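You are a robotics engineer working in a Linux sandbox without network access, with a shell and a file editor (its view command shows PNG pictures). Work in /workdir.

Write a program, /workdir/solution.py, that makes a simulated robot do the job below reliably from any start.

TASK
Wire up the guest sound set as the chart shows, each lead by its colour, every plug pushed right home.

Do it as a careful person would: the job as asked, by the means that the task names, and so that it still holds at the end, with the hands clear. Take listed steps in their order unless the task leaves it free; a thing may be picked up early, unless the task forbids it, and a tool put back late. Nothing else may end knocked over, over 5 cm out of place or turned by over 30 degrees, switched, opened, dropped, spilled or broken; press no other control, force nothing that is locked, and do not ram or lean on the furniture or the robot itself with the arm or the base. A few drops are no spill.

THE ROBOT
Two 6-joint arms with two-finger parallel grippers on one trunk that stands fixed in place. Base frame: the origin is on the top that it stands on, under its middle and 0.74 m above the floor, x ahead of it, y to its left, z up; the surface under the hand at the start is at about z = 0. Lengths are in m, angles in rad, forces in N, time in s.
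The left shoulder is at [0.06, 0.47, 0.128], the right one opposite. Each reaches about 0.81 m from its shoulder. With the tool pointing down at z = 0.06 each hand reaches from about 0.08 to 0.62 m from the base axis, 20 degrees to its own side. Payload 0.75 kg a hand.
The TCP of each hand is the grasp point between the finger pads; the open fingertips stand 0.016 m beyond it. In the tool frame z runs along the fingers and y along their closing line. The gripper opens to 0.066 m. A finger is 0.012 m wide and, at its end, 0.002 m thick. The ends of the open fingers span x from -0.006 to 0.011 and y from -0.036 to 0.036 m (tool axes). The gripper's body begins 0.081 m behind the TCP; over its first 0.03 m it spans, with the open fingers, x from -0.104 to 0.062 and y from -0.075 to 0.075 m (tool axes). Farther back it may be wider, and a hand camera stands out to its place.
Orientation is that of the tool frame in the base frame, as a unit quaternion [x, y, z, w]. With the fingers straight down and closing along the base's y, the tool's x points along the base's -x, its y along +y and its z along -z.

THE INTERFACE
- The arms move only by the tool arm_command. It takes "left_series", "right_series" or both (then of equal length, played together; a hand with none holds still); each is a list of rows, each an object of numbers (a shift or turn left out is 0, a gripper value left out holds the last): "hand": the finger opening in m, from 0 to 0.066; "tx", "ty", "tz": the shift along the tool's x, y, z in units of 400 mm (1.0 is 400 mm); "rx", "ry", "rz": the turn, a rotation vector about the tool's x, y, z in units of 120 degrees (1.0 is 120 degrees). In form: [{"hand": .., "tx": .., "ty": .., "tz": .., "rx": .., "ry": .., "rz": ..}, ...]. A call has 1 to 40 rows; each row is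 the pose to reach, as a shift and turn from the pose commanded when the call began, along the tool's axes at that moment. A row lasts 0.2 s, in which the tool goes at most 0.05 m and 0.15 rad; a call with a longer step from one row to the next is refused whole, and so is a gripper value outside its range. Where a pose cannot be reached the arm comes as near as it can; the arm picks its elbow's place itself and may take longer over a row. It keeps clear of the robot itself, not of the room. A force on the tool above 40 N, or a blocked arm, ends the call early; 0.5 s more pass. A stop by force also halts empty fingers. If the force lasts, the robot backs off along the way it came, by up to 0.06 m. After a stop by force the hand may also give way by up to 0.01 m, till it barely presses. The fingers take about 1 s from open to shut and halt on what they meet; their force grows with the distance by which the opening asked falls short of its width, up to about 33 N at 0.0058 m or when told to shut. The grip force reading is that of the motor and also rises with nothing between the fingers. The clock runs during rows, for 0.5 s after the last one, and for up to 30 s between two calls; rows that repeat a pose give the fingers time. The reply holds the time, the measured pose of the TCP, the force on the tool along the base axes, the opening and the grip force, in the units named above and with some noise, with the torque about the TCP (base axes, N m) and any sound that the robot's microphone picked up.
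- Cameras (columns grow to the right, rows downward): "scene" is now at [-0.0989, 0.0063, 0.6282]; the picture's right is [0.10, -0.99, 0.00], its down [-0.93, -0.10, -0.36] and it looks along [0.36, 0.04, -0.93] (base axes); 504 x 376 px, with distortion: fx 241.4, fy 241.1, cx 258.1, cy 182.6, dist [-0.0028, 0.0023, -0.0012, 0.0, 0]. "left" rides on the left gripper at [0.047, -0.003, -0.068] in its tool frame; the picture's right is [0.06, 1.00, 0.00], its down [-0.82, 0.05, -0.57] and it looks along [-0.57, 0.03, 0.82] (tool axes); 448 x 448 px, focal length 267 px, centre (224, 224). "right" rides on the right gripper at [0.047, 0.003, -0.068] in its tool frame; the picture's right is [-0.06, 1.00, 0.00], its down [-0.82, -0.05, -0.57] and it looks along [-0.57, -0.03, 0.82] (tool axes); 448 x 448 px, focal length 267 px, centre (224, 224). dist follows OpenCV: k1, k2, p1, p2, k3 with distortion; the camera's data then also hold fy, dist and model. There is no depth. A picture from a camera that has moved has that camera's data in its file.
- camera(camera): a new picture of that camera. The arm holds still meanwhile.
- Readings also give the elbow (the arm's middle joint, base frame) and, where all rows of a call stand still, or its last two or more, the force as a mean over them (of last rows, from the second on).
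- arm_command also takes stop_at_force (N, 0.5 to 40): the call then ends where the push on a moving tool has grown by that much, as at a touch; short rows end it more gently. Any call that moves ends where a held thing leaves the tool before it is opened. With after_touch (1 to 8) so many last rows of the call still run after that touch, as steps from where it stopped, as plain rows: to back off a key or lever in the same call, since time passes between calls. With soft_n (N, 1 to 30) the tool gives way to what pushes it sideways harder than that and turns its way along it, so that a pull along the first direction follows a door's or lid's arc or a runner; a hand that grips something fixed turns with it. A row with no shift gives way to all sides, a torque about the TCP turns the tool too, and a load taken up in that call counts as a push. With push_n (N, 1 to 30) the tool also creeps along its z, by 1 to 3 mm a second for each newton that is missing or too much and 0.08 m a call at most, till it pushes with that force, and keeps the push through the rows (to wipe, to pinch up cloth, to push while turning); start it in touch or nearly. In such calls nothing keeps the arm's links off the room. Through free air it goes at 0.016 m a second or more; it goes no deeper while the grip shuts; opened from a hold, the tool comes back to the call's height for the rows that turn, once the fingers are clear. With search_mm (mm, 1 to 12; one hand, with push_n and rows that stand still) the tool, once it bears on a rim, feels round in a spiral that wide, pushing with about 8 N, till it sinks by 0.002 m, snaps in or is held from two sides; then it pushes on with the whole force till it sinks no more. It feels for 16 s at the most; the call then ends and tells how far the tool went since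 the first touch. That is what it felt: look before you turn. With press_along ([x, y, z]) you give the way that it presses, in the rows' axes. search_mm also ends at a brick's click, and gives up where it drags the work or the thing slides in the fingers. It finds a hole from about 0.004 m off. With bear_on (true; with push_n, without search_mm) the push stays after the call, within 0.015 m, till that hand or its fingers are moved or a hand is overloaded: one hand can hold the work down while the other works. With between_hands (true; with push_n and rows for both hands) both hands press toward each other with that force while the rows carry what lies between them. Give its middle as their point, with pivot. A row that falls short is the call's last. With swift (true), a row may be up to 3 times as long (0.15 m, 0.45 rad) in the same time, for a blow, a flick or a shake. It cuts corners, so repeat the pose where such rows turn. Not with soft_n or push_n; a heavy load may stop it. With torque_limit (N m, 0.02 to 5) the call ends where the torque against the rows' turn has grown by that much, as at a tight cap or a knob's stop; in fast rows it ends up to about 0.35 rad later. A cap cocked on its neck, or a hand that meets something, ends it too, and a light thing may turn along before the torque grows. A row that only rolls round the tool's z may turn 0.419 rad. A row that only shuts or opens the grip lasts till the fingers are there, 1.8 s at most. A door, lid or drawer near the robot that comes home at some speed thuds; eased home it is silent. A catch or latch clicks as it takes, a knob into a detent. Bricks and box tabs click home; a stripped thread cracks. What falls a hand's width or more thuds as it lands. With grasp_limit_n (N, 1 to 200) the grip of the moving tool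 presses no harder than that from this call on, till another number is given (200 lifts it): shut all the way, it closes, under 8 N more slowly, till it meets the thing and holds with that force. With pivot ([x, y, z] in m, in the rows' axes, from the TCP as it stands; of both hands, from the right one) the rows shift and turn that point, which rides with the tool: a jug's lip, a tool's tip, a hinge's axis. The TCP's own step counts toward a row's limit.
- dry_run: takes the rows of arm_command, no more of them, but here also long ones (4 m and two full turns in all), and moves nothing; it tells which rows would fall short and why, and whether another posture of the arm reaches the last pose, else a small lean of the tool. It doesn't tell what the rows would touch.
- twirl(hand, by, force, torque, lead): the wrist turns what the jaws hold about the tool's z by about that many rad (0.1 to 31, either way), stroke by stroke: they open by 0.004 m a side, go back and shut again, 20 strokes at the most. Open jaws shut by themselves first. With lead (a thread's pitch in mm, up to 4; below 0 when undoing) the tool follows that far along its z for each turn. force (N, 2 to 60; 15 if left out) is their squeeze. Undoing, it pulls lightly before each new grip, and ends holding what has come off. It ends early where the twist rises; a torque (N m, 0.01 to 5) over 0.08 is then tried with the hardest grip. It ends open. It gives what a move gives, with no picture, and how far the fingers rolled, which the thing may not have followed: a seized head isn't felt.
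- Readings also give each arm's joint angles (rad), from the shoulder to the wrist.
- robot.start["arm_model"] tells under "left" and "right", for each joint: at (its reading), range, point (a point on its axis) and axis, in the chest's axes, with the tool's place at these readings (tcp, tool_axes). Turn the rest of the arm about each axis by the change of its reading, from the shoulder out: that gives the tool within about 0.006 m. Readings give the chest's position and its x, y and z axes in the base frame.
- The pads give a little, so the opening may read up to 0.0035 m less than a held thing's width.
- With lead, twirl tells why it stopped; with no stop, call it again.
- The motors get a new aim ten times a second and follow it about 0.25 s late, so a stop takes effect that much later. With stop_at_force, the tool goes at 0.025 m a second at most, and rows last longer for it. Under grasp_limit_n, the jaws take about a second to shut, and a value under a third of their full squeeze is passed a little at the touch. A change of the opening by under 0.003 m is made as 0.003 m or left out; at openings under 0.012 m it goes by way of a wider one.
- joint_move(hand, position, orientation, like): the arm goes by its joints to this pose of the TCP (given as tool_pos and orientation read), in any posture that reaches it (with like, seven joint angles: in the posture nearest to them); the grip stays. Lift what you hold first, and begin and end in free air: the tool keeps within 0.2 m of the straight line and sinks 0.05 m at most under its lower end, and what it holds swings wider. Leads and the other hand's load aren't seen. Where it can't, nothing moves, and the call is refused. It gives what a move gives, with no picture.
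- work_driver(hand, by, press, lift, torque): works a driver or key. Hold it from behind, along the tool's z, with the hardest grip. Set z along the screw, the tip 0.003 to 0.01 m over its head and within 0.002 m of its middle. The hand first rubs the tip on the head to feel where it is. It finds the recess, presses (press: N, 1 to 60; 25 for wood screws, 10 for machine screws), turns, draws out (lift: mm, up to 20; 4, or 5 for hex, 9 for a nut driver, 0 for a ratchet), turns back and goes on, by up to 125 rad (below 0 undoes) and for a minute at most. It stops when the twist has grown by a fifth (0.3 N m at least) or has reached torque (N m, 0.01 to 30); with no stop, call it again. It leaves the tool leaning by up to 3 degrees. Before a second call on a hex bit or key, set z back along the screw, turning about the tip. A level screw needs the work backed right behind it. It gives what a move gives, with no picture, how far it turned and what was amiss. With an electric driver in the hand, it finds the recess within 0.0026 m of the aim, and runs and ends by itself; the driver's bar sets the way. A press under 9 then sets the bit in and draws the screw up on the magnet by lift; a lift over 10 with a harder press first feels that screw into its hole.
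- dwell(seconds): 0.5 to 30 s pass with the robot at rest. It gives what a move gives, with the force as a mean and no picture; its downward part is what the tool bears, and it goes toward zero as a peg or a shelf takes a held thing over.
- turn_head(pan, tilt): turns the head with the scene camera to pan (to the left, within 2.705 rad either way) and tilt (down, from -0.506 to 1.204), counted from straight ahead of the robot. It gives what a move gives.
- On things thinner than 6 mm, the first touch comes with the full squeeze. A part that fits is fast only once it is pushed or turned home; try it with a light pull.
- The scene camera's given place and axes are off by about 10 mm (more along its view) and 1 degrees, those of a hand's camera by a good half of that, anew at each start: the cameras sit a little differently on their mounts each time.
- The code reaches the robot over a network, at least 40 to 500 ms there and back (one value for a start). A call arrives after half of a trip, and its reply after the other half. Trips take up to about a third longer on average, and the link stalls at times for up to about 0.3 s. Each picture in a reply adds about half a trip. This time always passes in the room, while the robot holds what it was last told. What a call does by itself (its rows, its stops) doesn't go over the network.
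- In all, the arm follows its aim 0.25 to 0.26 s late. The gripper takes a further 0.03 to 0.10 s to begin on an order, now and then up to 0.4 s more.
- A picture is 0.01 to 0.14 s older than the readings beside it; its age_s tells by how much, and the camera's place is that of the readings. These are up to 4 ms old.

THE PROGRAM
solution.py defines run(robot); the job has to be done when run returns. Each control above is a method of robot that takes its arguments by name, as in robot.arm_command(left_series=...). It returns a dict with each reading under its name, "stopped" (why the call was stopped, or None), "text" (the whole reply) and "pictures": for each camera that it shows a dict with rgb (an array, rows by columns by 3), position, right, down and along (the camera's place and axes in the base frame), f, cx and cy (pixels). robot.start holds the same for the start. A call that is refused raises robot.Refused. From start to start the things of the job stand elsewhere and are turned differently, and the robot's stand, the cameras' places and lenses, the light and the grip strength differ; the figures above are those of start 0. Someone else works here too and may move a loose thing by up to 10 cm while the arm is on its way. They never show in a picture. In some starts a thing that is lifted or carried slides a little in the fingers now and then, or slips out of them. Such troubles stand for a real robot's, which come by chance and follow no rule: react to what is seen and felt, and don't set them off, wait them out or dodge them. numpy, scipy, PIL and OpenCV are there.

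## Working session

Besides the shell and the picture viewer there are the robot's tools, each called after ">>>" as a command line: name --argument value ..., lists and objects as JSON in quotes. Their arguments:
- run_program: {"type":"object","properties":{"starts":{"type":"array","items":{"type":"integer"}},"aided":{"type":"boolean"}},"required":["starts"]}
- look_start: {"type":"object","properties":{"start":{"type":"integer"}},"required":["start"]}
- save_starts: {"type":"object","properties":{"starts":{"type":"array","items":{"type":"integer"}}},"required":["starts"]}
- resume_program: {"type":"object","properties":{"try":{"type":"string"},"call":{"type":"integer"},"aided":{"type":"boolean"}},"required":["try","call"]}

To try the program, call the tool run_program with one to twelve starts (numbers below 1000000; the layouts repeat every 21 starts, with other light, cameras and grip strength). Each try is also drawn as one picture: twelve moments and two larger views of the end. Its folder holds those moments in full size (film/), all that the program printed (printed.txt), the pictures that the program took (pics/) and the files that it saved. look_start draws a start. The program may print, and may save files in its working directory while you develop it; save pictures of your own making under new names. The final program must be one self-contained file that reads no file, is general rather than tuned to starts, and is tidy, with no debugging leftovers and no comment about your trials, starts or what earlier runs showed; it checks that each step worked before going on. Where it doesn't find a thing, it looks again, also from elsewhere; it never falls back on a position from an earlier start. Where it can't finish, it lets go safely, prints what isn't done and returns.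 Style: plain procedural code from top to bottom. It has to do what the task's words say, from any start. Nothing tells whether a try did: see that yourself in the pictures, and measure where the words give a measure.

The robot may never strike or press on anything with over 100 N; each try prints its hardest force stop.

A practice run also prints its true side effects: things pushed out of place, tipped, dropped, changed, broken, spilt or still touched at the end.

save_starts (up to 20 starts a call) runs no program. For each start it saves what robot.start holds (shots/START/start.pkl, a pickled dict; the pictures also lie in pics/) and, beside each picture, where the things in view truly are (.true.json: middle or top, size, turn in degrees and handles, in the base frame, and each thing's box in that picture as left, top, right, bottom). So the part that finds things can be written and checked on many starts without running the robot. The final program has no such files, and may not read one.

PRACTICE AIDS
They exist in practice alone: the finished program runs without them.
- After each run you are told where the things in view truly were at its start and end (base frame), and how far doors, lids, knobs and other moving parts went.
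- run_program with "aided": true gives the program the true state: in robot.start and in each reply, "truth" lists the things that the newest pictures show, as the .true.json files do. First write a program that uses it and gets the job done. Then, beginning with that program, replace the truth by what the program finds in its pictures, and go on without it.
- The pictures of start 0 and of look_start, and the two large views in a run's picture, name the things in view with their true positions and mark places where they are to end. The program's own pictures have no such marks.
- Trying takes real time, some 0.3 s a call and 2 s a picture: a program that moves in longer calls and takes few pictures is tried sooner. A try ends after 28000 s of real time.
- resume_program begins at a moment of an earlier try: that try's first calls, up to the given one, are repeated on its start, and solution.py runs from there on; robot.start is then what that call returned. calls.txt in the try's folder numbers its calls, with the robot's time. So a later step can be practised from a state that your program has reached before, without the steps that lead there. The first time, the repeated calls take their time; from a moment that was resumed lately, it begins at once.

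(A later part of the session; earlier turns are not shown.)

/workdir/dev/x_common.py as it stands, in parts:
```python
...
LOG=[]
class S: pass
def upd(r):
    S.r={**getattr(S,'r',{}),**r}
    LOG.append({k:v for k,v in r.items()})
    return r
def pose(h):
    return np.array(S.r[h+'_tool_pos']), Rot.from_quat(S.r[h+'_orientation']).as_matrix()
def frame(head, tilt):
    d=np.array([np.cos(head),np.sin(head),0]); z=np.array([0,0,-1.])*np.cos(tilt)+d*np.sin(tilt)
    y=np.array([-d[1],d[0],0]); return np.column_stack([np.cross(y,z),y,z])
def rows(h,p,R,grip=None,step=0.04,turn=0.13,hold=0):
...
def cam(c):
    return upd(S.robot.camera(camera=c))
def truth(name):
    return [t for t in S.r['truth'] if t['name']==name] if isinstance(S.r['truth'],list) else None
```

View /workdir/view/m.png

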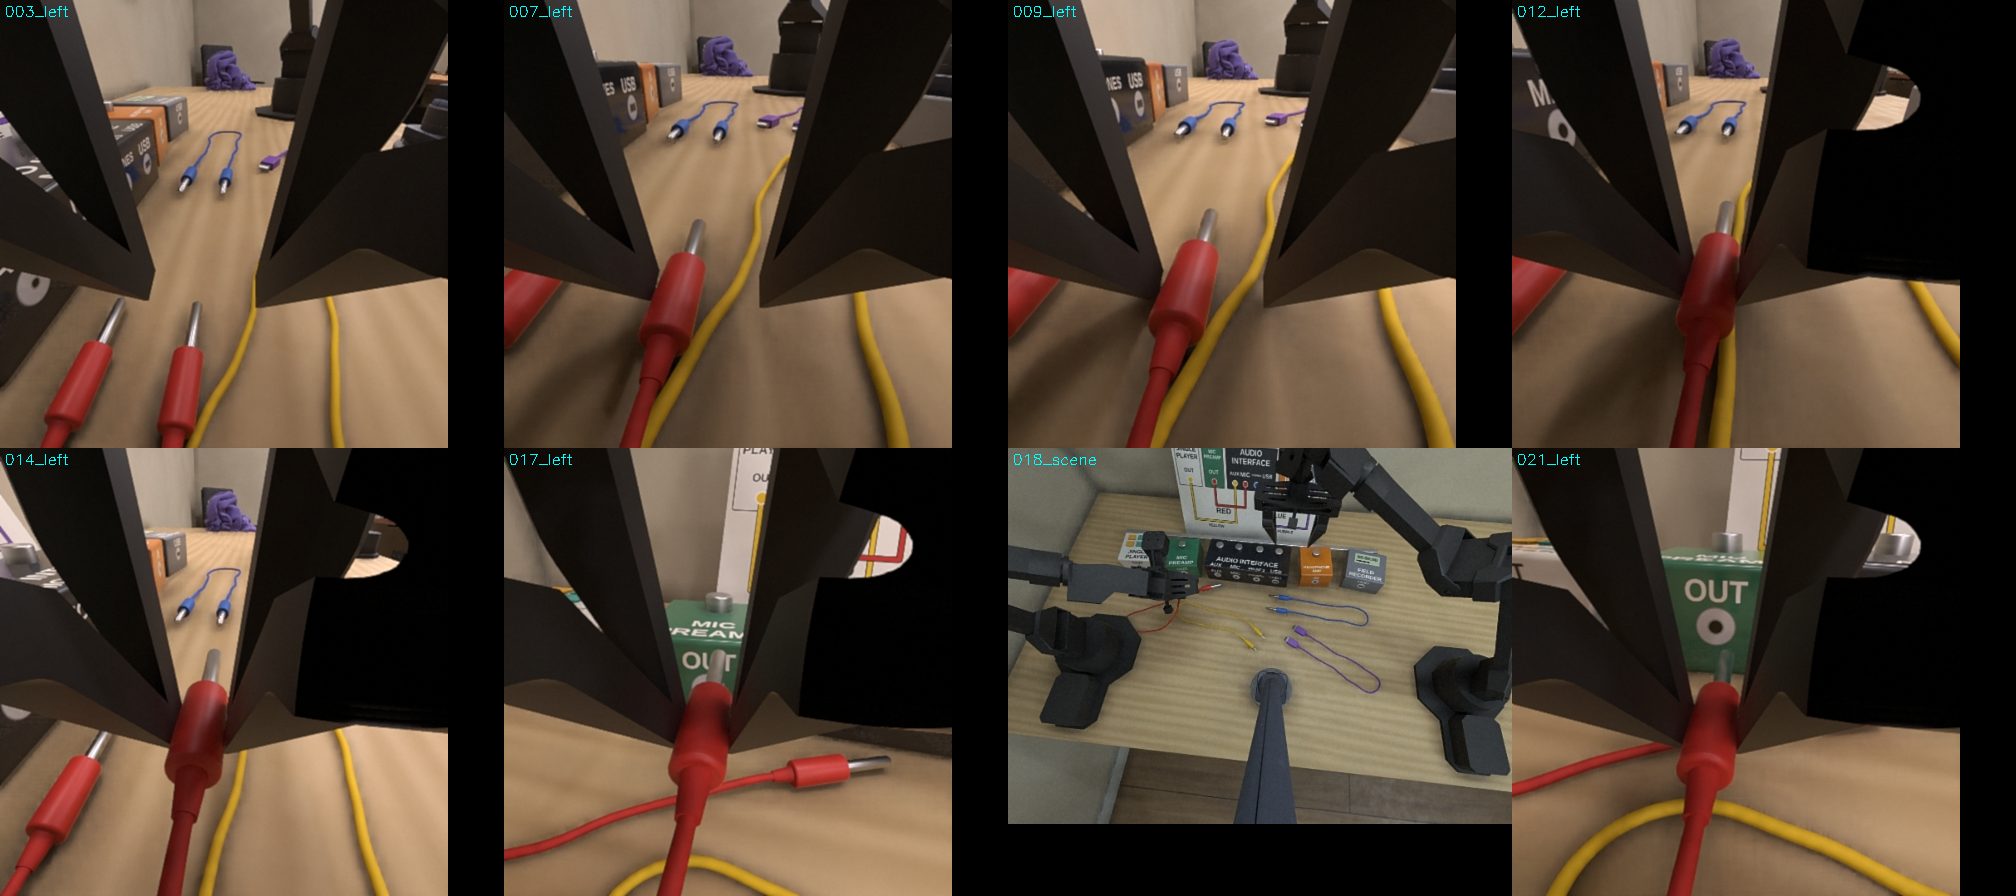

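View /workdir/runs/005_start0/film.png

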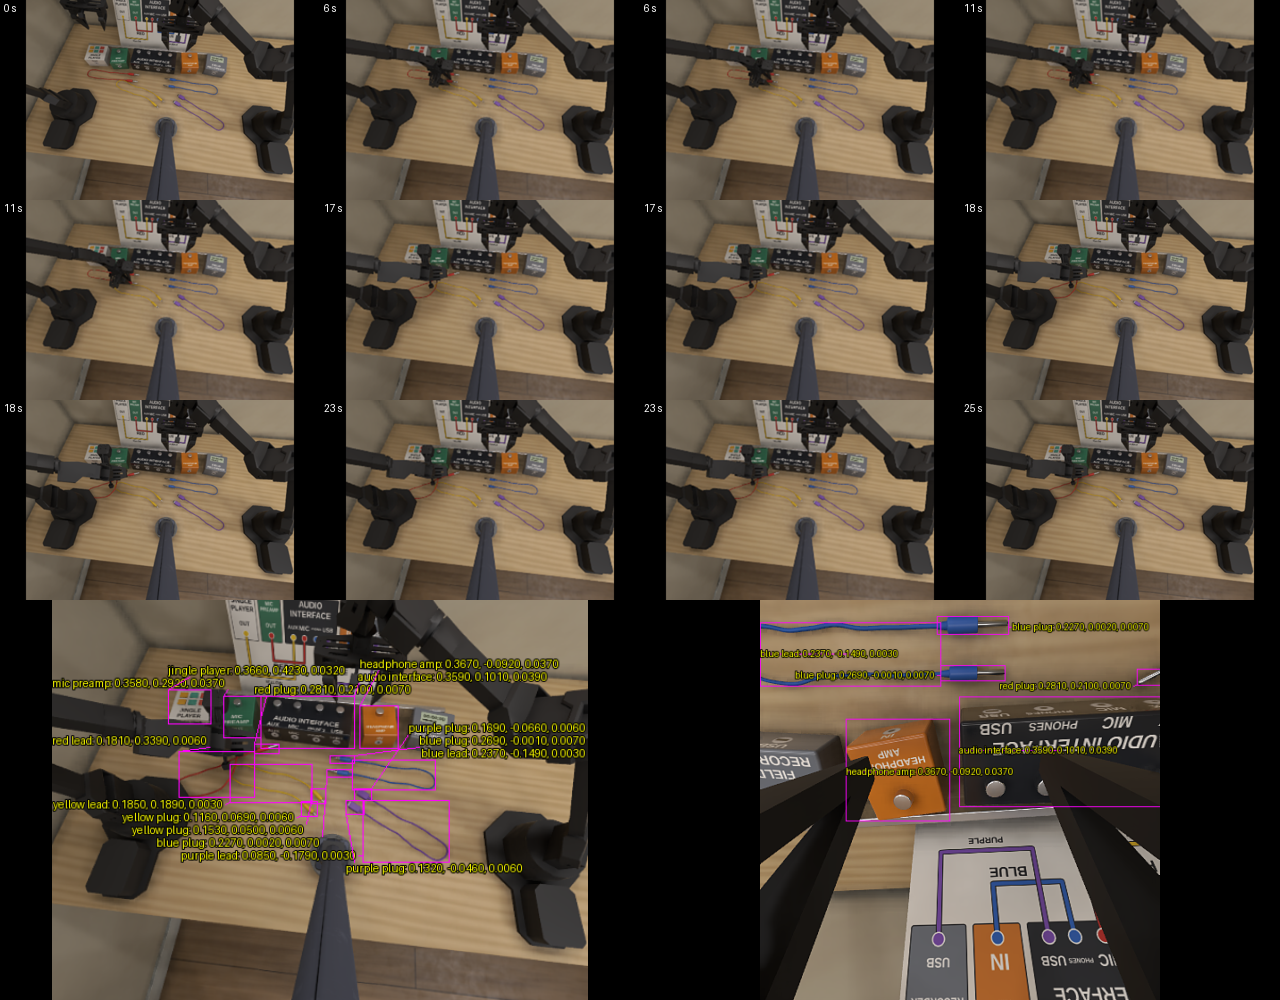

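```bash
cd /workdir; cat > dev/x3.py <<'EOF'
def show(tag,*names):
    print(tag,'TCP',S.r['left_tool_pos'],'F',S.r['left_contact_force'],[(t['centre'],t.get('yaw'),t.get('tilt')) for n in names for t in truth(n)])
def run(robot):
    S.robot=robot; upd(robot.start); h='left'
    upd(robot.dwell(seconds=0.5))
    a=np.radians(7); d=np.array([np.cos(a),np.sin(a),0])
    p,R=pose(h)
    for i in range(9):
        p,R0=pose(h)
        r=upd(robot.arm_command(left_series=rows(h,p+0.008*d,R0,step=0.002,hold=2)))
        extra=[l for l in r['text'].split('\n') if not l.startswith(('left','right','chest','head','time'))]
        show('push','red plug','mic preamp'); print(extra)
        if i%2==1: cam(h)
    cam('scene')
    pickle.dump(LOG,open('log.pkl','wb'))
EOF
cat dev/x_common.py dev/x3.py > solution.py
```

```text
(no output)
```

>>> resume_program --try "005_start0" --call 24 --aided true

```text
start 0: the program ran to its end; ended at 45 s after 15 calls; force stops 0; side effects: guest preamp is still touched; guest red lead a is still touched; picture: runs/006_start0/film.png
truly, at the start (base frame, m): yellow lead middle [0.189, 0.186, 0.003]; yellow plug middle [0.116, 0.069, 0.006], turned 144.0 degrees; yellow plug middle [0.149, 0.044, 0.006], turned 144.0 degrees; red lead middle [0.261, 0.361, 0.003]; red plug middle [0.237, 0.211, 0.007], turned 179.0 degrees; red plug middle [0.279, 0.21, 0.007], turned 179.0 degrees; blue lead middle [0.237, -0.149, 0.003]; blue plug middle [0.227, 0.002, 0.007], turned -4.0 degrees; blue plug middle [0.269, -0.001, 0.007], turned -4.0 degrees; purple lead middle [0.085, -0.179, 0.003]; purple plug middle [0.132, -0.046, 0.006], turned -28.0 degrees; purple plug middle [0.169, -0.066, 0.006], turned -28.0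 degrees; mic preamp middle [0.358, 0.292, 0.037], turned -83.0 degrees; jingle player middle [0.366, 0.423, 0.032], turned -87.0 degrees; headphone amp middle [0.367, -0.092, 0.037], turned -85.0 degrees; audio interface middle [0.359, 0.101, 0.039], turned -92.0 degrees
truly, at the end (base frame, m): yellow lead middle [0.185, 0.189, 0.003]; yellow plug middle [0.116, 0.069, 0.006], turned 143.0 degrees; yellow plug middle [0.153, 0.05, 0.006], turned 141.0 degrees; red lead middle [0.204, 0.337, 0.004]; red plug middle [0.316, 0.286, 0.035], turned -96.0 degrees; red plug middle [0.282, 0.21, 0.007], turned -157.0 degrees; blue lead middle [0.237, -0.149, 0.003]; blue plug middle [0.227, 0.002, 0.007], turned -4.0 degrees; blue plug middle [0.269, -0.001, 0.007], turned -4.0 degrees; purple lead middle [0.085, -0.179, 0.003]; purple plug middle [0.132, -0.046, 0.006], turned -28.0 degrees; purple plug middle [0.169, -0.066, 0.006], turned -28.0 degrees; mic preamp middle [0.381, 0.302, 0.044], turned -90.0 degrees; jingle player middle [0.366, 0.423, 0.032], turned -87.0 degrees; audio interface middle [0.359, 0.101, 0.039], turned -92.0 degrees; headphone amp middle [0.367, -0.092, 0.037], turned -85.0 degrees
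push TCP [0.2628, 0.2857, 0.0379] F [-3.5, 2.9, 0.3] [([0.273, 0.279, 0.032], -84.0, 95), ([0.281, 0.21, 0.007], -155.0, 90), ([0.358, 0.292, 0.037], -83.0, 0)]
[]
push TCP [0.265, 0.2842, 0.0366] F [-10.3, 1.8, 1.1] [([0.275, 0.278, 0.031], -84.0, 96), ([0.281, 0.21, 0.007], -155.0, 90), ([0.359, 0.292, 0.037], -82.0, 0)]
[]
push TCP [0.274, 0.285, 0.037] F [-10.3, 2.3, 1.3] [([0.284, 0.278, 0.031], -85.0, 98), ([0.281, 0.21, 0.007], -155.0, 90), ([0.368, 0.294, 0.037], -81.0, 0)]
[]
push TCP [0.2817, 0.2867, 0.0368] F [-8.6, 2.1, -1.2] [([0.292, 0.28, 0.031], -85.0, 100), ([0.281, 0.21, 0.007], -155.0, 90), ([0.375, 0.295, 0.037], -81.0, 0)]
[]
push TCP [0.2836, 0.2882, 0.0333] F [-16.7, 4.2, -2.1] [([0.293, 0.282, 0.029], -85.0, 104), ([0.281, 0.21, 0.007], -155.0, 90), ([0.376, 0.296, 0.037], -83.0, 0)]
[]
push TCP [0.288, 0.2946, 0.0293] F [-20.3, 8.4, -1.9] [([0.297, 0.289, 0.025], -86.0, 111), ([0.281, 0.21, 0.007], -155.0, 90), ([0.379, 0.3, 0.037], -87.0, 0)]
[]
push TCP [0.2919, 0.2984, 0.0276] F [-23.9, 8.8, -4.3] [([0.3, 0.293, 0.024], -87.0, 117), ([0.282, 0.211, 0.007], -157.0, 90), ([0.381, 0.302, 0.038], -90.0, 1)]
[]
push TCP [0.3102, 0.2951, 0.0334] F [-12.4, 5.2, -1.9] [([0.312, 0.289, 0.032], -97.0, 147), ([0.282, 0.21, 0.007], -157.0, 90), ([0.381, 0.302, 0.045], -90.0, 9)]
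[]
push TCP [0.3152, 0.2932, 0.0348] F [-15.8, 4.4, 0.7] [([0.316, 0.286, 0.035], -96.0, 154), ([0.282, 0.21, 0.007], -157.0, 90), ([0.381, 0.302, 0.044], -90.0, 9)]
[]
```

```bash
cd /workdir; cat > dev/x4.py <<'EOF'
CMD={}
def crow(h,p,R,n=None,hold=1,grip=None):
    p0,R0=CMD[h]
    t=R0.T@(p-p0); w=Rot.from_matrix(R0.T@R).as_rotvec()
    n=n or int(max(1,np.ceil(np.linalg.norm(t)/0.04),np.ceil(np.linalg.norm(w)/0.13)))
    out=[]
    for k in list(range(1,n+1))+[n]*hold:
        a=t*k/n/0.4; b=w*k/n/np.radians(120)
        d=dict(tx=a[0],ty=a[1],tz=a[2],rx=b[0],ry=b[1],rz=b[2])
        if grip is not None: d['hand']=grip
        out.append({k:float(v) for k,v in d.items()})
    CMD[h]=(np.array(p),R)
    r=upd(S.robot.arm_command(**{h+'_series':out})); LOG[-1]['cmd']=(h,np.array(p),R)
    return r
def run(robot):
    S.robot=robot; upd(robot.start)
    T=np.radians(25)
    rng=np.random.default_rng(0)
    t={x['name']:x for x in robot.start['truth']}
    for h,name in (('left','mic preamp'),('right','headphone amp')):
        c=np.array(t[name]['centre']); R=frame(0,T)
        p=np.array([c[0]-0.11,c[1],0.12])
        r=upd(robot.joint_move(hand=h,position=list(map(float,p)),orientation=list(map(float,Rot.from_matrix(R).as_quat())))); CMD[h]=(p,R); LOG[-1]['cmd']=(h,p,R)
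        if h=='left':
            print(r['text']); print(robot.dry_run(left_series=[{'tx':0.1},{'tx':3.0}]))
        p=np.array([c[0]-0.11,c[1],0.055]); crow(h,p,R); cam(h)
        for ax in range(3):
            for s in [1,2,3,4,5,6,7,8,6,4,2,0,-2,-4,-6,-8,-6,-4,-2,0]:
                crow(h,p+np.eye(3)[ax]*s*0.0015,R,hold=3)
                if s in(8,4,0,-4,-8): cam(h)
        for i in range(40):
            crow(h,p+rng.normal(size=3)*[0.006,0.006,0.004],Rot.from_rotvec(rng.normal(size=3)*0.03).as_matrix()@R,hold=3)
            if i%4==0: cam(h)
        crow(h,p+[0,0,0.12],R)
    pickle.dump(LOG,open('log.pkl','wb'))
EOF
cat dev/x_common.py dev/x4.py > solution.py
```

```text
(no output)
```

>>> run_program --starts '[0,7]' --aided true

```text
start 0: the program ran to its end; ended at 341 s after 277 calls; force stops 0; side effects: none; picture: runs/007_start0/film.png
truly, at the start (base frame, m): yellow lead middle [0.189, 0.186, 0.003]; yellow plug middle [0.116, 0.069, 0.006], turned 144.0 degrees; yellow plug middle [0.149, 0.044, 0.006], turned 144.0 degrees; red lead middle [0.261, 0.361, 0.003]; red plug middle [0.237, 0.211, 0.007], turned 179.0 degrees; red plug middle [0.279, 0.21, 0.007], turned 179.0 degrees; blue lead middle [0.237, -0.149, 0.003]; blue plug middle [0.227, 0.002, 0.007], turned -4.0 degrees; blue plug middle [0.269, -0.001, 0.007], turned -4.0 degrees; purple lead middle [0.085, -0.179, 0.003]; purple plug middle [0.132, -0.046, 0.006], turned -28.0 degrees; purple plug middle [0.169, -0.066, 0.006], turned -28.0 degrees; mic preamp middle [0.358, 0.292, 0.037], turned -83.0 degrees; jingle player middle [0.366, 0.423, 0.032], turned -87.0 degrees; headphone amp middle [0.367, -0.092, 0.037], turned -85.0 degrees;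 audio interface middle [0.359, 0.101, 0.039], turned -92.0 degrees
truly, at the end (base frame, m): yellow lead middle [0.189, 0.186, 0.003]; yellow plug middle [0.116, 0.069, 0.006], turned 144.0 degrees; yellow plug middle [0.149, 0.044, 0.006], turned 144.0 degrees; red lead middle [0.261, 0.361, 0.003]; red plug middle [0.237, 0.211, 0.007], turned 179.0 degrees; red plug middle [0.279, 0.21, 0.007], turned 179.0 degrees; blue lead middle [0.237, -0.149, 0.003]; blue plug middle [0.227, 0.002, 0.007], turned -4.0 degrees; blue plug middle [0.269, -0.001, 0.007], turned -4.0 degrees; purple lead middle [0.085, -0.179, 0.003]; purple plug middle [0.132, -0.046, 0.006], turned -28.0 degrees; purple plug middle [0.169, -0.066, 0.006], turned -28.0 degrees; headphone amp middle [0.367, -0.092, 0.037], turned -85.0 degrees; mic preamp middle [0.358, 0.292, 0.037], turned -83.0 degrees; field recorder middle [0.366, -0.235, 0.031], turned -98.0 degrees; jingle player middle [0.366, 0.423, 0.032], turned -87.0 degrees
.0 rad; no clear posture reaches the last pose from here)', 'truth': [{'name': 'yellow lead', 'centre': [0.189, 0.186, 0.003], 'corners': [[0.131, 0.089, 0.006], [0.164, 0.065, 0.006], [0.235, 0.277, 0.002], [0.206, 0.288, 0.002]], 'top_z': 0.006}, {'name': 'yellow plug', 'centre': [0.116, 0.069, 0.006], 'size': [0.012, 0.012, 0.054], 'yaw': 144.0, 'tilt': 90, 'foot_top_z': [0.0, 0.012]}, {'name': 'yellow plug', 'centre': [0.149, 0.044, 0.006], 'size': [0.012, 0.012, 0.054], 'yaw': 144.0, 'tilt': 90, 'foot_top_z': [0.0, 0.012]}, {'name': 'red lead', 'centre': [0.261, 0.361, 0.003], 'corners': [[0.238, 0.244, 0.007], [0.28, 0.243, 0.007], [0.283, 0.46, 0.002], [0.248, 0.462, 0.002]], 'top_z': 0.007}, {'name': 'red plug', 'centre': [0.237, 0.211, 0.007], 'size':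 [0.014, 0.014, 0.07], 'yaw': 179.0, 'tilt': 90, 'foot_top_z': [0.0, 0.014]}, {'name': 'red plug', 'centre': [0.279, 0.21, 0.007], 'size': [0.014, 0.014, 0.07], 'yaw': 179.0, 'tilt': 90, 'foot_top_z': [0.0, 0.014]}, {'name': 'blue lead', 'centre': [0.237, -0.149, 0.003], 'corners': [[0.211, -0.248, 0.002], [0.248, -0.247, 0.002], [0.267, -0.034, 0.007], [0.225, -0.031, 0.007]], 'top_z': 0.007}, {'name': 'blue plug', 'centre': [0.227, 0.002, 0.007], 'size': [0.014, 0.014, 0.07], 'yaw': -4.0, 'tilt': 90, 'foot_top_z': [0.0, 0.014]}, {'name': 'blue plug', 'centre': [0.269, -0.001, 0.007], 'size': [0.014, 0.014, 0.07], 'yaw': -4.0, 'tilt': 90, 'foot_top_z': [0.0, 0.014]}, {'name': 'purple lead', 'centre': [0.085, -0.179, 0.003], 'corners': [[0.021, -0.252, 0.002], [0.051, -0.276, 0.002], [0.159, -0.086, 0.006], [0.122, -0.066, 0.006]], 'top_z': 0.006}, {'name': 'purple plug', 'centre': [0.132, -0.046, 0.006], 'size': [0.018, 0.011, 0.049], 'yaw': -28.0, 'tilt': 90, 'foot_top_z': [0.0, 0.011]}, {'name': 'purple plug', 'centre': [0.169, -0.066, 0.006], 'size': [0.018, 0.011, 0.049], 'yaw': -28.0, 'tilt': 90, 'foot_top_z': [0.0, 0.011]}, {'name': 'mic preamp', 'centre': [0.358, 0.292, 0.037], 'size': [0.09, 0.1, 0.074], 'yaw': -83.0, 'tilt': 0, 'foot_top_z': [0.0, 0.074]}, {'name': 'jingle player', 'centre': [0.366, 0.423, 0.032], 'size': [0.11, 0.1, 0.063], 'yaw': -87.0, 'tilt': 0, 'foot_top_z': [0.0, 0.063]}, {'name': 'headphone amp', 'centre': [0.367, -0.092, 0.037], 'size': [0.09, 0.1, 0.074], 'yaw': -85.0, 'tilt': 0, 'foot_top_z': [0.0, 0.074]}, {'name': 'audio interface', 'centre': [0.359, 0.101, 0.039], 'size': [0.24, 0.1, 0.078], 'yaw': -92.0, 'tilt': 0, 'foot_top_z': [0.0, 0.078]}], 'pictures': {}}

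start 7: the program ran to its end; ended at 408 s after 277 calls; force stops 0; side effects: none; picture: runs/007_start7/film.png
truly, at the start (base frame, m): yellow lead middle [0.142, 0.188, 0.003]; yellow plug middle [0.189, 0.052, 0.006], turned -153.0 degrees; yellow plug middle [0.226, 0.071, 0.006], turned -152.0 degrees; red lead middle [0.346, 0.276, 0.003]; red plug middle [0.325, 0.126, 0.007], turned -180.0 degrees; red plug middle [0.367, 0.126, 0.007], turned -180.0 degrees; blue lead middle [0.314, -0.194, 0.003]; blue plug middle [0.352, -0.047, 0.007], turned -22.0 degrees; blue plug middle [0.391, -0.063, 0.007], turned -22.0 degrees; purple lead middle [0.192, -0.251, 0.003]; purple plug middle [0.232, -0.115, 0.006], turned -25.0 degrees; purple plug middle [0.27, -0.133, 0.006], turned -25.0 degrees; mic preamp middle [0.464, 0.209, 0.037], turned -84.0 degrees; headphone amp middle [0.467, -0.173, 0.037], turned -90.0 degrees; audio interface middle [0.48, 0.01, 0.039], turned -90.0 degrees; field recorder middle [0.458, -0.311, 0.031], turned -106.0 degrees
truly, at the end (base frame, m): yellow lead middle [0.142, 0.188, 0.003]; yellow plug middle [0.189, 0.052, 0.006], turned -153.0 degrees; yellow plug middle [0.226, 0.071, 0.006], turned -152.0 degrees; red lead middle [0.346, 0.276, 0.003]; red plug middle [0.325, 0.126, 0.007], turned -180.0 degrees; red plug middle [0.367, 0.126, 0.007], turned -180.0 degrees; blue lead middle [0.314, -0.194, 0.003]; blue plug middle [0.352, -0.047, 0.007], turned -22.0 degrees; blue plug middle [0.391, -0.063, 0.007], turned -22.0 degrees; purple lead middle [0.192, -0.251, 0.003]; purple plug middle [0.232, -0.115, 0.006], turned -25.0 degrees; purple plug middle [0.27, -0.133, 0.006], turned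 -25.0 degrees; headphone amp middle [0.467, -0.173, 0.037], turned -90.0 degrees; mic preamp middle [0.464, 0.209, 0.037], turned -84.0 degrees; field recorder middle [0.458, -0.311, 0.031], turned -106.0 degrees; jingle player middle [0.468, 0.35, 0.032], turned -81.0 degrees
 rad; no clear posture reaches the last pose from here)', 'truth': [{'name': 'yellow lead', 'centre': [0.142, 0.188, 0.003], 'corners': [[0.08, 0.271, 0.002], [0.178, 0.074, 0.006], [0.215, 0.093, 0.006], [0.114, 0.284, 0.002]], 'top_z': 0.006}, {'name': 'yellow plug', 'centre': [0.189, 0.052, 0.006], 'size': [0.012, 0.012, 0.054], 'yaw': -153.0, 'tilt': 90, 'foot_top_z': [0.0, 0.012]}, {'name': 'yellow plug', 'centre': [0.226, 0.071, 0.006], 'size': [0.012, 0.012, 0.054], 'yaw': -152.0, 'tilt': 90, 'foot_top_z': [0.0, 0.012]}, {'name': 'red lead', 'centre': [0.346, 0.276, 0.003], 'corners': [[0.33, 0.377, 0.002], [0.325, 0.159, 0.007], [0.367, 0.159, 0.007], [0.362, 0.379, 0.002]], 'top_z': 0.007}, {'name': 'red plug', 'centre': [0.325, 0.126, 0.007], 'size': [0.014, 0.014, 0.07], 'yaw': -180.0, 'tilt': 90, 'foot_top_z': [0.0, 0.014]}, {'name': 'red plug', 'centre': [0.367, 0.126, 0.007], 'size': [0.014, 0.014, 0.07], 'yaw': -180.0, 'tilt': 90, 'foot_top_z': [0.0, 0.014]}, {'name': 'blue lead', 'centre': [0.314, -0.194, 0.003], 'corners': [[0.257, -0.279, 0.002], [0.293, -0.289, 0.002], [0.379, -0.094, 0.007], [0.34, -0.078, 0.007]], 'top_z': 0.007}, {'name': 'blue plug', 'centre': [0.352, -0.047, 0.007], 'size': [0.014, 0.014, 0.07], 'yaw': -22.0, 'tilt': 90, 'foot_top_z': [0.0, 0.014]}, {'name': 'blue plug', 'centre': [0.391, -0.063, 0.007], 'size': [0.014, 0.014, 0.07], 'yaw': -22.0, 'tilt': 90, 'foot_top_z': [0.0, 0.014]}, {'name': 'purple lead', 'centre': [0.192, -0.251, 0.003], 'corners': [[0.132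, -0.328, 0.002], [0.163, -0.349, 0.002], [0.26, -0.153, 0.006], [0.222, -0.136, 0.006]], 'top_z': 0.006}, {'name': 'purple plug', 'centre': [0.232, -0.115, 0.006], 'size': [0.018, 0.011, 0.049], 'yaw': -25.0, 'tilt': 90, 'foot_top_z': [0.0, 0.011]}, {'name': 'purple plug', 'centre': [0.27, -0.133, 0.006], 'size': [0.018, 0.011, 0.049], 'yaw': -25.0, 'tilt': 90, 'foot_top_z': [0.0, 0.011]}, {'name': 'mic preamp', 'centre': [0.464, 0.209, 0.037], 'size': [0.09, 0.1, 0.074], 'yaw': -84.0, 'tilt': 0, 'foot_top_z': [0.0, 0.074]}, {'name': 'jingle player', 'centre': [0.468, 0.35, 0.032], 'size': [0.11, 0.1, 0.063], 'yaw': -81.0, 'tilt': 0, 'foot_top_z': [0.0, 0.063]}, {'name': 'audio interface', 'centre': [0.48, 0.01, 0.039], 'size': [0.24, 0.1, 0.078], 'yaw': -90.0, 'tilt': 0, 'foot_top_z': [0.0, 0.078]}, {'name': 'headphone amp', 'centre': [0.467, -0.173, 0.037], 'size': [0.09, 0.1, 0.074], 'yaw': -90.0, 'tilt': 0, 'foot_top_z': [0.0, 0.074]}], 'pictures': {}}
```

```bash
ls /workdir/runs
```

```text
002_start1
003_start0
004_start0
005_start0
006_start0
007_start0
007_start7
```

```bash
cd /workdir; head -c 1300 runs/007_start0/printed.txt | tail -c 900; echo; cat > dev/kin.py <<'EOF'
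import numpy as np
from scipy.spatial.transform import Rotation as Rot
J6=[0,1,3,4,5,6]
class Arm:
    def __init__(s,m):
        s.at=np.array(m['at'])[J6]; s.pt=np.array(m['point'])[J6]+[0,0,0.128]; s.ax=np.array(m['axis'])[J6]; s.ax/=np.linalg.norm(s.ax,axis=1)[:,None]
        s.tcp=np.array(m['tcp'])+[0,0,0.128]; s.R=Rot.from_matrix(np.array(m['tool_axes']).T).as_matrix()
    def fk(s,q):
        R=np.eye(3); t=np.zeros(3); A=[];P=[]
        for i in range(6):
            a=R@s.ax[i]; p=R@s.pt[i]+t; A.append(a);P.append(p)
            Q=Rot.from_rotvec(a*(q[i]-s.at[i])).as_matrix(); R=Q@R; t=Q@(t-p)+p
        p=R@s.tcp+t; A=np.array(A);P=np.array(P)
        return p,R@s.R,np.vstack([np.cross(A,p-P).T,A.T])
    def ik(s,p,R,q):
        q=np.array(q,float)
        for i in range(20):
            a,B,J=s.fk(q); e=np.r_[p-a,Rot.from_matrix(R@B.T).as_rotvec()]
            q+=np.linalg.solve(J,e)
            if np.abs(e).max()<1e-7: break
        return q
EOF
cat > dev/an1.py <<'EOF'
import sys,pickle; sys.path.insert(0,'dev')
from kin import *
import cv2
np.set_printoptions(precision=1,suppress=True,linewidth=200)
img=np.full((4*260,6*300,3),255,np.uint8); row=0
for run in ('007_start0','007_start7'):
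    L=pickle.load(open(f'runs/{run}/log.pkl','rb'))
    for h in ('left','right'):
        arm=Arm(L[0]['arm_model'][h]); Q=[];C=[];E=[];TQ=[]
        for r in L:
            if 'cmd' in r and r['cmd'][0]==h:
                q=np.array(r[h+'_joint angles'])[J6]; p,R,J=arm.fk(q)
                E.append(np.r_[(p-r[h+'_tool_pos'])*1000,1000*Rot.from_matrix(R@Rot.from_quat(r[h+'_orientation']).as_matrix().T).as_rotvec()])
                C.append(arm.ik(r['cmd'][1],r['cmd'][2],q)); Q.append(q); TQ.append(J.T@np.r_[r[h+'_contact_force'],r[h+'_moment']])
        Q=np.array(Q)[2:-1];C=np.array(C)[2:-1];TQ=np.array(TQ)[2:-1]
        print(run,h,'fk err',np.mean(E,0),np.std(E,0),'q',Q.mean(0))
        e=(C-Q)*1000; dq=np.diff(Q,axis=0,prepend=Q[:1])*1000
        for j in range(6):
            k=np.polyfit(e[:,j]/1000,TQ[:,j],1)
            print('  j',j,'e+ %.1f±%.1f e- %.1f±%.1f'%(e[dq[:,j]>2,j].mean(),e[dq[:,j]>2,j].std(),e[dq[:,j]<-2,j].mean(),e[dq[:,j]<-2,j].std()),'k %.1f  tau0 %.2f res %.3f'%(-k[0],k[1],np.std(np.polyval(k,e[:,j]/1000)-TQ[:,j])))
            ox,oy=j*300+150,row*260+130
            cv2.line(img,(ox-140,oy),(ox+140,oy),(200,200,200));cv2.line(img,(ox,oy-120),(ox,oy+120),(200,200,200))
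            for i in range(len(e)): cv2.circle(img,(int(ox+np.clip(dq[i,j]*4,-140,140)),int(oy-e[i,j]*5)),2,(255,0,0) if i<60 else (0,0,255),-1)
        row+=1
cv2.imwrite('view/m.png',img)
EOF
python3 dev/an1.py
```

```text
.005]
right_contact_force: [4.4, 9.0, 4.4]
right_moment: [-0.07, 0.07, -0.01]
right_finger_gap: 0.066
right_gripper_force: 0.1
right_joint angles: [1.11, 0.698, 0.0, 0.496, 0.002, 1.972, 1.101]
right_elbow: [0.1659, -0.256, 0.3201]
chest position: [-0.0002, -0.0001, 0.128]
chest axes: [[1.0, 0.0, 0.0], [0.0, 1.0, 0.0], [0.0, 0.0, 1.0]]
head pan, tilt: [0.105, 1.199]
{'stopped': None, 'text': 'left hand would fall short: row 2 (row 2: joint 2 at its end (1 is at the shoulder); short by 0.507 m and 0.0 rad; no clear posture reaches the last pose from here)', 'left hand would fall short': 'row 2 (row 2: joint 2 at its end (1 is at the shoulder); short by 0.507 m and 0.0 rad; no clear posture reaches the last pose from here)', 'truth': [{'name': 'yellow lead', 'centre': [0.189, 0.186, 0.003], 'corners': [[0.131, 0.089, 0.006], [0.164, 0.065, 0.006], [0.235, 0.277, 0.002], [0.206, 0.288, 0.00
007_start0 left fk err [-0.   0.  -0.  -0.2 -0.1 -0. ] [0.2 0.3 0.2 1.1 0.9 1.1] q [ 1.  -0.3  2.6 -0.6  0.7  1.5]
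  j 0 e+ 4.0±4.0 e- -6.4±3.1 k 21.1  tau0 -0.03 res 0.301
  j 1 e+ -0.6±4.4 e- -8.9±5.1 k 4.5  tau0 0.08 res 0.385
  j 2 e+ -0.2±3.0 e- -14.4±3.0 k 140.2  tau0 -0.94 res 0.558
  j 3 e+ -1.1±3.8 e- -6.8±5.3 k -9.2  tau0 0.06 res 0.216
  j 4 e+ -2.9±3.1 e- -5.6±3.6 k -1.8  tau0 -0.05 res 0.552
  j 5 e+ 6.7±7.8 e- -5.7±4.6 k 3.8  tau0 0.01 res 0.046
007_start0 right fk err [-0.   0.1  0.   0.2 -0.1  0.2] [0.3 0.3 0.3 1.1 0.9 1. ] q [ 1.3  0.3  1.9 -0.5  0.9  1.6]
  j 0 e+ 3.4±3.4 e- -4.7±3.4 k 35.8  tau0 -0.07 res 0.388
  j 1 e+ -6.8±2.6 e- -26.8±3.4 k 23.9  tau0 -0.18 res 0.478
  j 2 e+ 1.6±3.5 e- -12.2±4.2 k 164.2  tau0 -0.78 res 0.702
  j 3 e+ -1.5±3.0 e- -5.9±2.8 k -8.9  tau0 0.07 res 0.206
  j 4 e+ -2.2±3.9 e- -5.1±4.3 k -34.8  tau0 0.17 res 0.800
  j 5 e+ 6.4±4.9 e- -1.9±6.0 k 4.1  tau0 0.02 res 0.044
007_start7 left fk err [ 0.1  0.1 -0.1  0.1 -0.  -0.1] [0.2 0.3 0.3 1.2 1.1 1.1] q [ 0.9  0.1  2.1 -0.5  0.7  1.3]
  j 0 e+ 5.6±2.1 e- -6.0±1.8 k 34.1  tau0 0.00 res 0.300
  j 1 e+ -3.7±2.1 e- -21.6±3.4 k 28.7  tau0 -0.18 res 0.442
  j 2 e+ -1.9±2.7 e- -15.5±3.2 k 141.7  tau0 -1.17 res 0.613
  j 3 e+ 0.6±3.1 e- -5.1±3.8 k -18.3  tau0 0.05 res 0.161
  j 4 e+ -0.4±2.7 e- -4.3±2.6 k -19.9  tau0 -0.05 res 0.627
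  j 5 e+ 6.3±3.5 e- -5.6±3.5 k 5.3  tau0 0.00 res 0.038
007_start7 right fk err [-0.  -0.  -0.   0.3 -0.1  0.1] [0.3 0.3 0.3 1.1 1.  1.2] q [ 1.   0.2  2.  -0.5  0.8  1.3]
  j 0 e+ 4.9±3.2 e- -5.8±1.5 k 47.3  tau0 0.03 res 0.351
  j 1 e+ -3.9±3.2 e- -22.0±4.1 k 27.5  tau0 -0.15 res 0.471
  j 2 e+ -1.0±2.0 e- -14.9±2.9 k 166.7  tau0 -1.27 res 0.472
  j 3 e+ -4.3±2.8 e- -7.9±3.8 k -10.0  tau0 0.11 res 0.166
  j 4 e+ -0.4±2.4 e- -4.0±2.9 k -93.8  tau0 0.18 res 0.650
  j 5 e+ 8.3±4.5 e- -1.0±3.5 k 3.4  tau0 0.02 res 0.038
```

View /workdir/view/m.png

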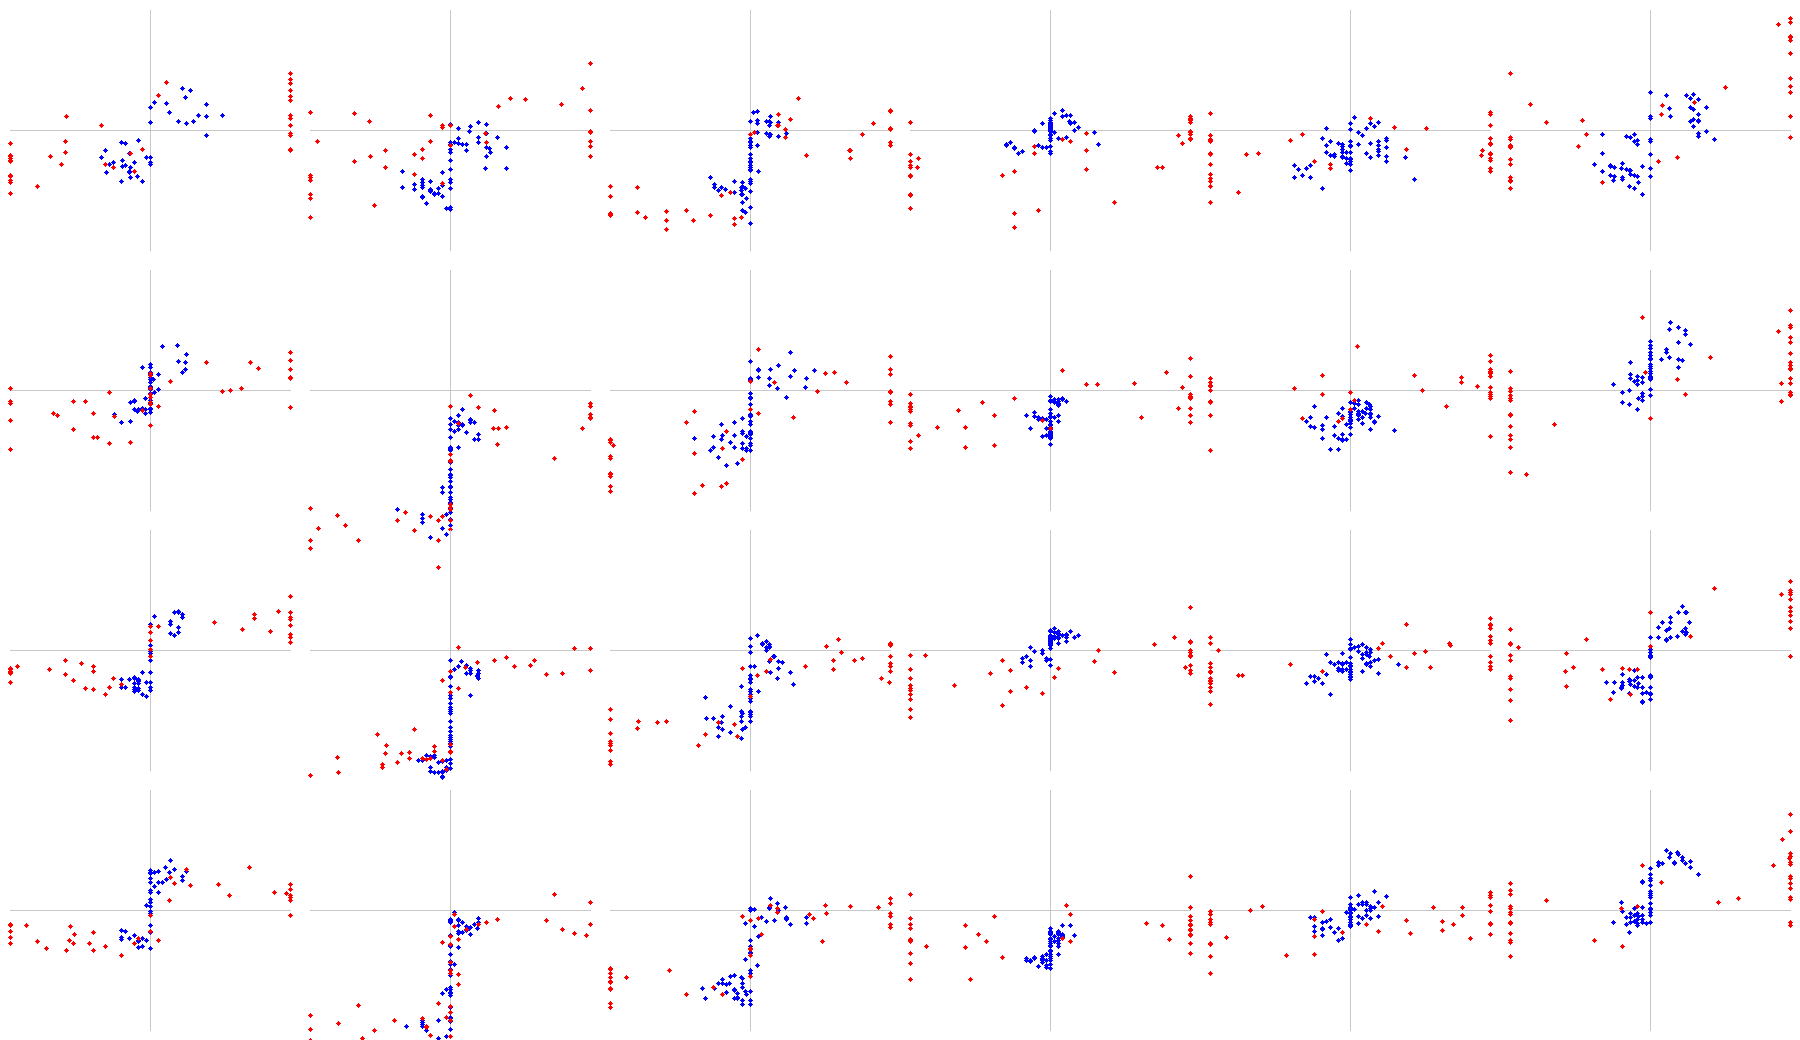

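```bash
cd /workdir; cat > dev/an2.py <<'EOF'
import sys,pickle; sys.path.insert(0,'dev')
from kin import *
import cv2
np.set_printoptions(precision=1,suppress=True,linewidth=200)
img=np.full((3*330,6*320,3),255,np.uint8)
L=pickle.load(open(f'runs/007_start7/log.pkl','rb')); h='left'
arm=Arm(L[0]['arm_model'][h]); Q=[];C=[];P=[];PC=[]
for r in L:
    if 'cmd' in r and r['cmd'][0]==h:
        q=np.array(r[h+'_joint angles'])[J6]
        C.append(arm.ik(r['cmd'][1],r['cmd'][2],q)); Q.append(q);P.append(r[h+'_tool_pos']);PC.append(r['cmd'][1])
Q=np.array(Q)[1:]*1000;C=np.array(C)[1:]*1000;P=np.array(P)[1:]*1000;PC=np.array(PC)[1:]*1000
for ax in range(3):
    for j in range(6):
        ox,oy=j*320+160,ax*330+165
        cv2.line(img,(ox-150,oy+150),(ox+150,oy-150),(200,200,200))
        sl=slice(ax*20,ax*20+21); sc=min(12,140/np.abs(np.r_[C[sl,j],Q[sl,j]]-C[0,j]).max())
        pts=np.c_[ox+(C[sl,j]-C[0,j])*sc,oy-(Q[sl,j]-C[0,j])*sc].astype(int)
        cv2.polylines(img,[pts],False,(255,0,0)); [cv2.circle(img,tuple(map(int,p)),3,(0,0,255),-1) for p in pts]
        cv2.putText(img,'%.1f px/mrad'%sc,(ox-150,oy-140),0,0.5,(0,0,0))
cv2.imwrite('view/m.png',img)
for i in range(21): print(PC[i]-PC[0],P[i]-PC[i],Q[i]-Q[0],C[i]-Q[i])
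EOF
python3 dev/an2.py
```

```text
[0. 0. 0.] [-2.1  0.3 -2.2] [0. 0. 0. 0. 0. 0.] [-4.6 -4.1 -1.6 -2.2 -5.   5.5]
[1.5 0.  0. ] [-3.6  0.5 -3.3] [ 0.  4.  0. -2.  0.  2.] [-8.  -5.5 -5.2  1.1 -5.5 -1. ]
[3. 0. 0.] [-4.4  1.3 -4.1] [-4.  5.  0. -2. -2.  2.] [-7.5 -3.9 -8.9  2.4 -4.  -5.5]
[4.5 0.  0. ] [-4.3  2.7 -4.5] [-9.  7.  0. -2. -2. -2.] [ -6.   -3.3 -12.5   3.8  -4.4  -6. ]
[6. 0. 0.] [-5.3  3.3 -5.6] [-12.  11.  -2.   0.  -3.  -5.] [ -6.4  -4.7 -14.2   3.1  -3.8  -7.5]
[7.5 0.  0. ] [-5.8  3.5 -5.7] [-16.  11.  -4.   2.  -3. -12.] [ -5.8  -2.  -16.    2.5  -4.3  -5. ]
[9. 0. 0.] [-5.7  4.  -5.9] [-19.  14.  -6.   2.  -5. -14.] [ -6.2  -2.4 -17.7   3.8  -2.7  -7.5]
[10.5  0.   0. ] [-5.8  3.8 -6.4] [-23.  19. -11.   4.  -5. -19.] [ -5.6  -4.8 -16.5   3.2  -3.   -6.9]
[12.  0.  0.] [-5.8  3.6 -5.7] [-26.  19. -14.   5.  -5. -24.] [ -5.9  -2.1 -17.2   3.6  -3.4  -6.4]
[9. 0. 0.] [-2.6  3.5 -5.6] [-26.  19. -14.   5.  -7. -24.] [ 0.8 -7.4 -9.7  0.8 -0.7  2.5]
[6. 0. 0.] [ 0.1  3.6 -5.8] [-25.  19. -13.   5.  -7. -19.] [  6.6 -12.7  -3.2  -1.9   0.2   6.5]
[3. 0. 0.] [-0.6  4.7 -8.4] [-19.  19.  -2.   0.  -7.  -9.] [  7.5 -17.9  -6.9   0.4   1.    5.5]
[0. 0. 0.] [-0.1  4.3 -9.4] [-12.  18.   3.  -2.  -7.  -2.] [  7.4 -22.1  -4.6  -0.2   2.    7.5]
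[-3.  0.  0.] [-0.2  3.6 -9.1] [-4. 12.  8. -3. -3.  7.] [  6.5 -21.2  -2.4  -1.8  -0.9   7.5]
[-6.  0.  0.] [ 0.3  4.1 -8.7] [ 2.  7. 15. -7. -3. 16.] [  7.6 -21.3  -2.2  -0.3   0.2   7.5]
[-9.  0.  0.] [ 0.3  3.7 -9.7] [ 9.  5. 21. -9. -2. 25.] [  7.8 -24.4  -1.2  -0.8   0.4   7.5]
[-12.   0.   0.] [ 0.8  3.4 -9.3] [ 17.   0.  26. -10.   0.  33.] [  7.  -24.4   0.7  -2.2  -0.3   8.6]
[-9.  0.  0.] [-2.4  3.4 -9.2] [ 17.   0.  28. -10.   0.  33.] [ -0.2 -19.4  -8.2   0.2  -1.6  -0.5]
[-6.  0.  0.] [-5.   3.2 -9. ] [ 16.   0.  26. -10.   0.  32.] [ -6.4 -14.3 -13.2   2.7  -2.8  -8.5]
[-3.  0.  0.] [-5.4  2.8 -7.3] [10.  0. 19. -9.  0. 23.] [ -7.5  -9.2 -13.4   4.2  -3.9  -8.5]
[0. 0. 0.] [-4.5  2.3 -6.3] [ 3.  5.  8. -5. -2. 12.] [-7.6 -9.1 -9.6  2.8 -3.  -6.5]
```

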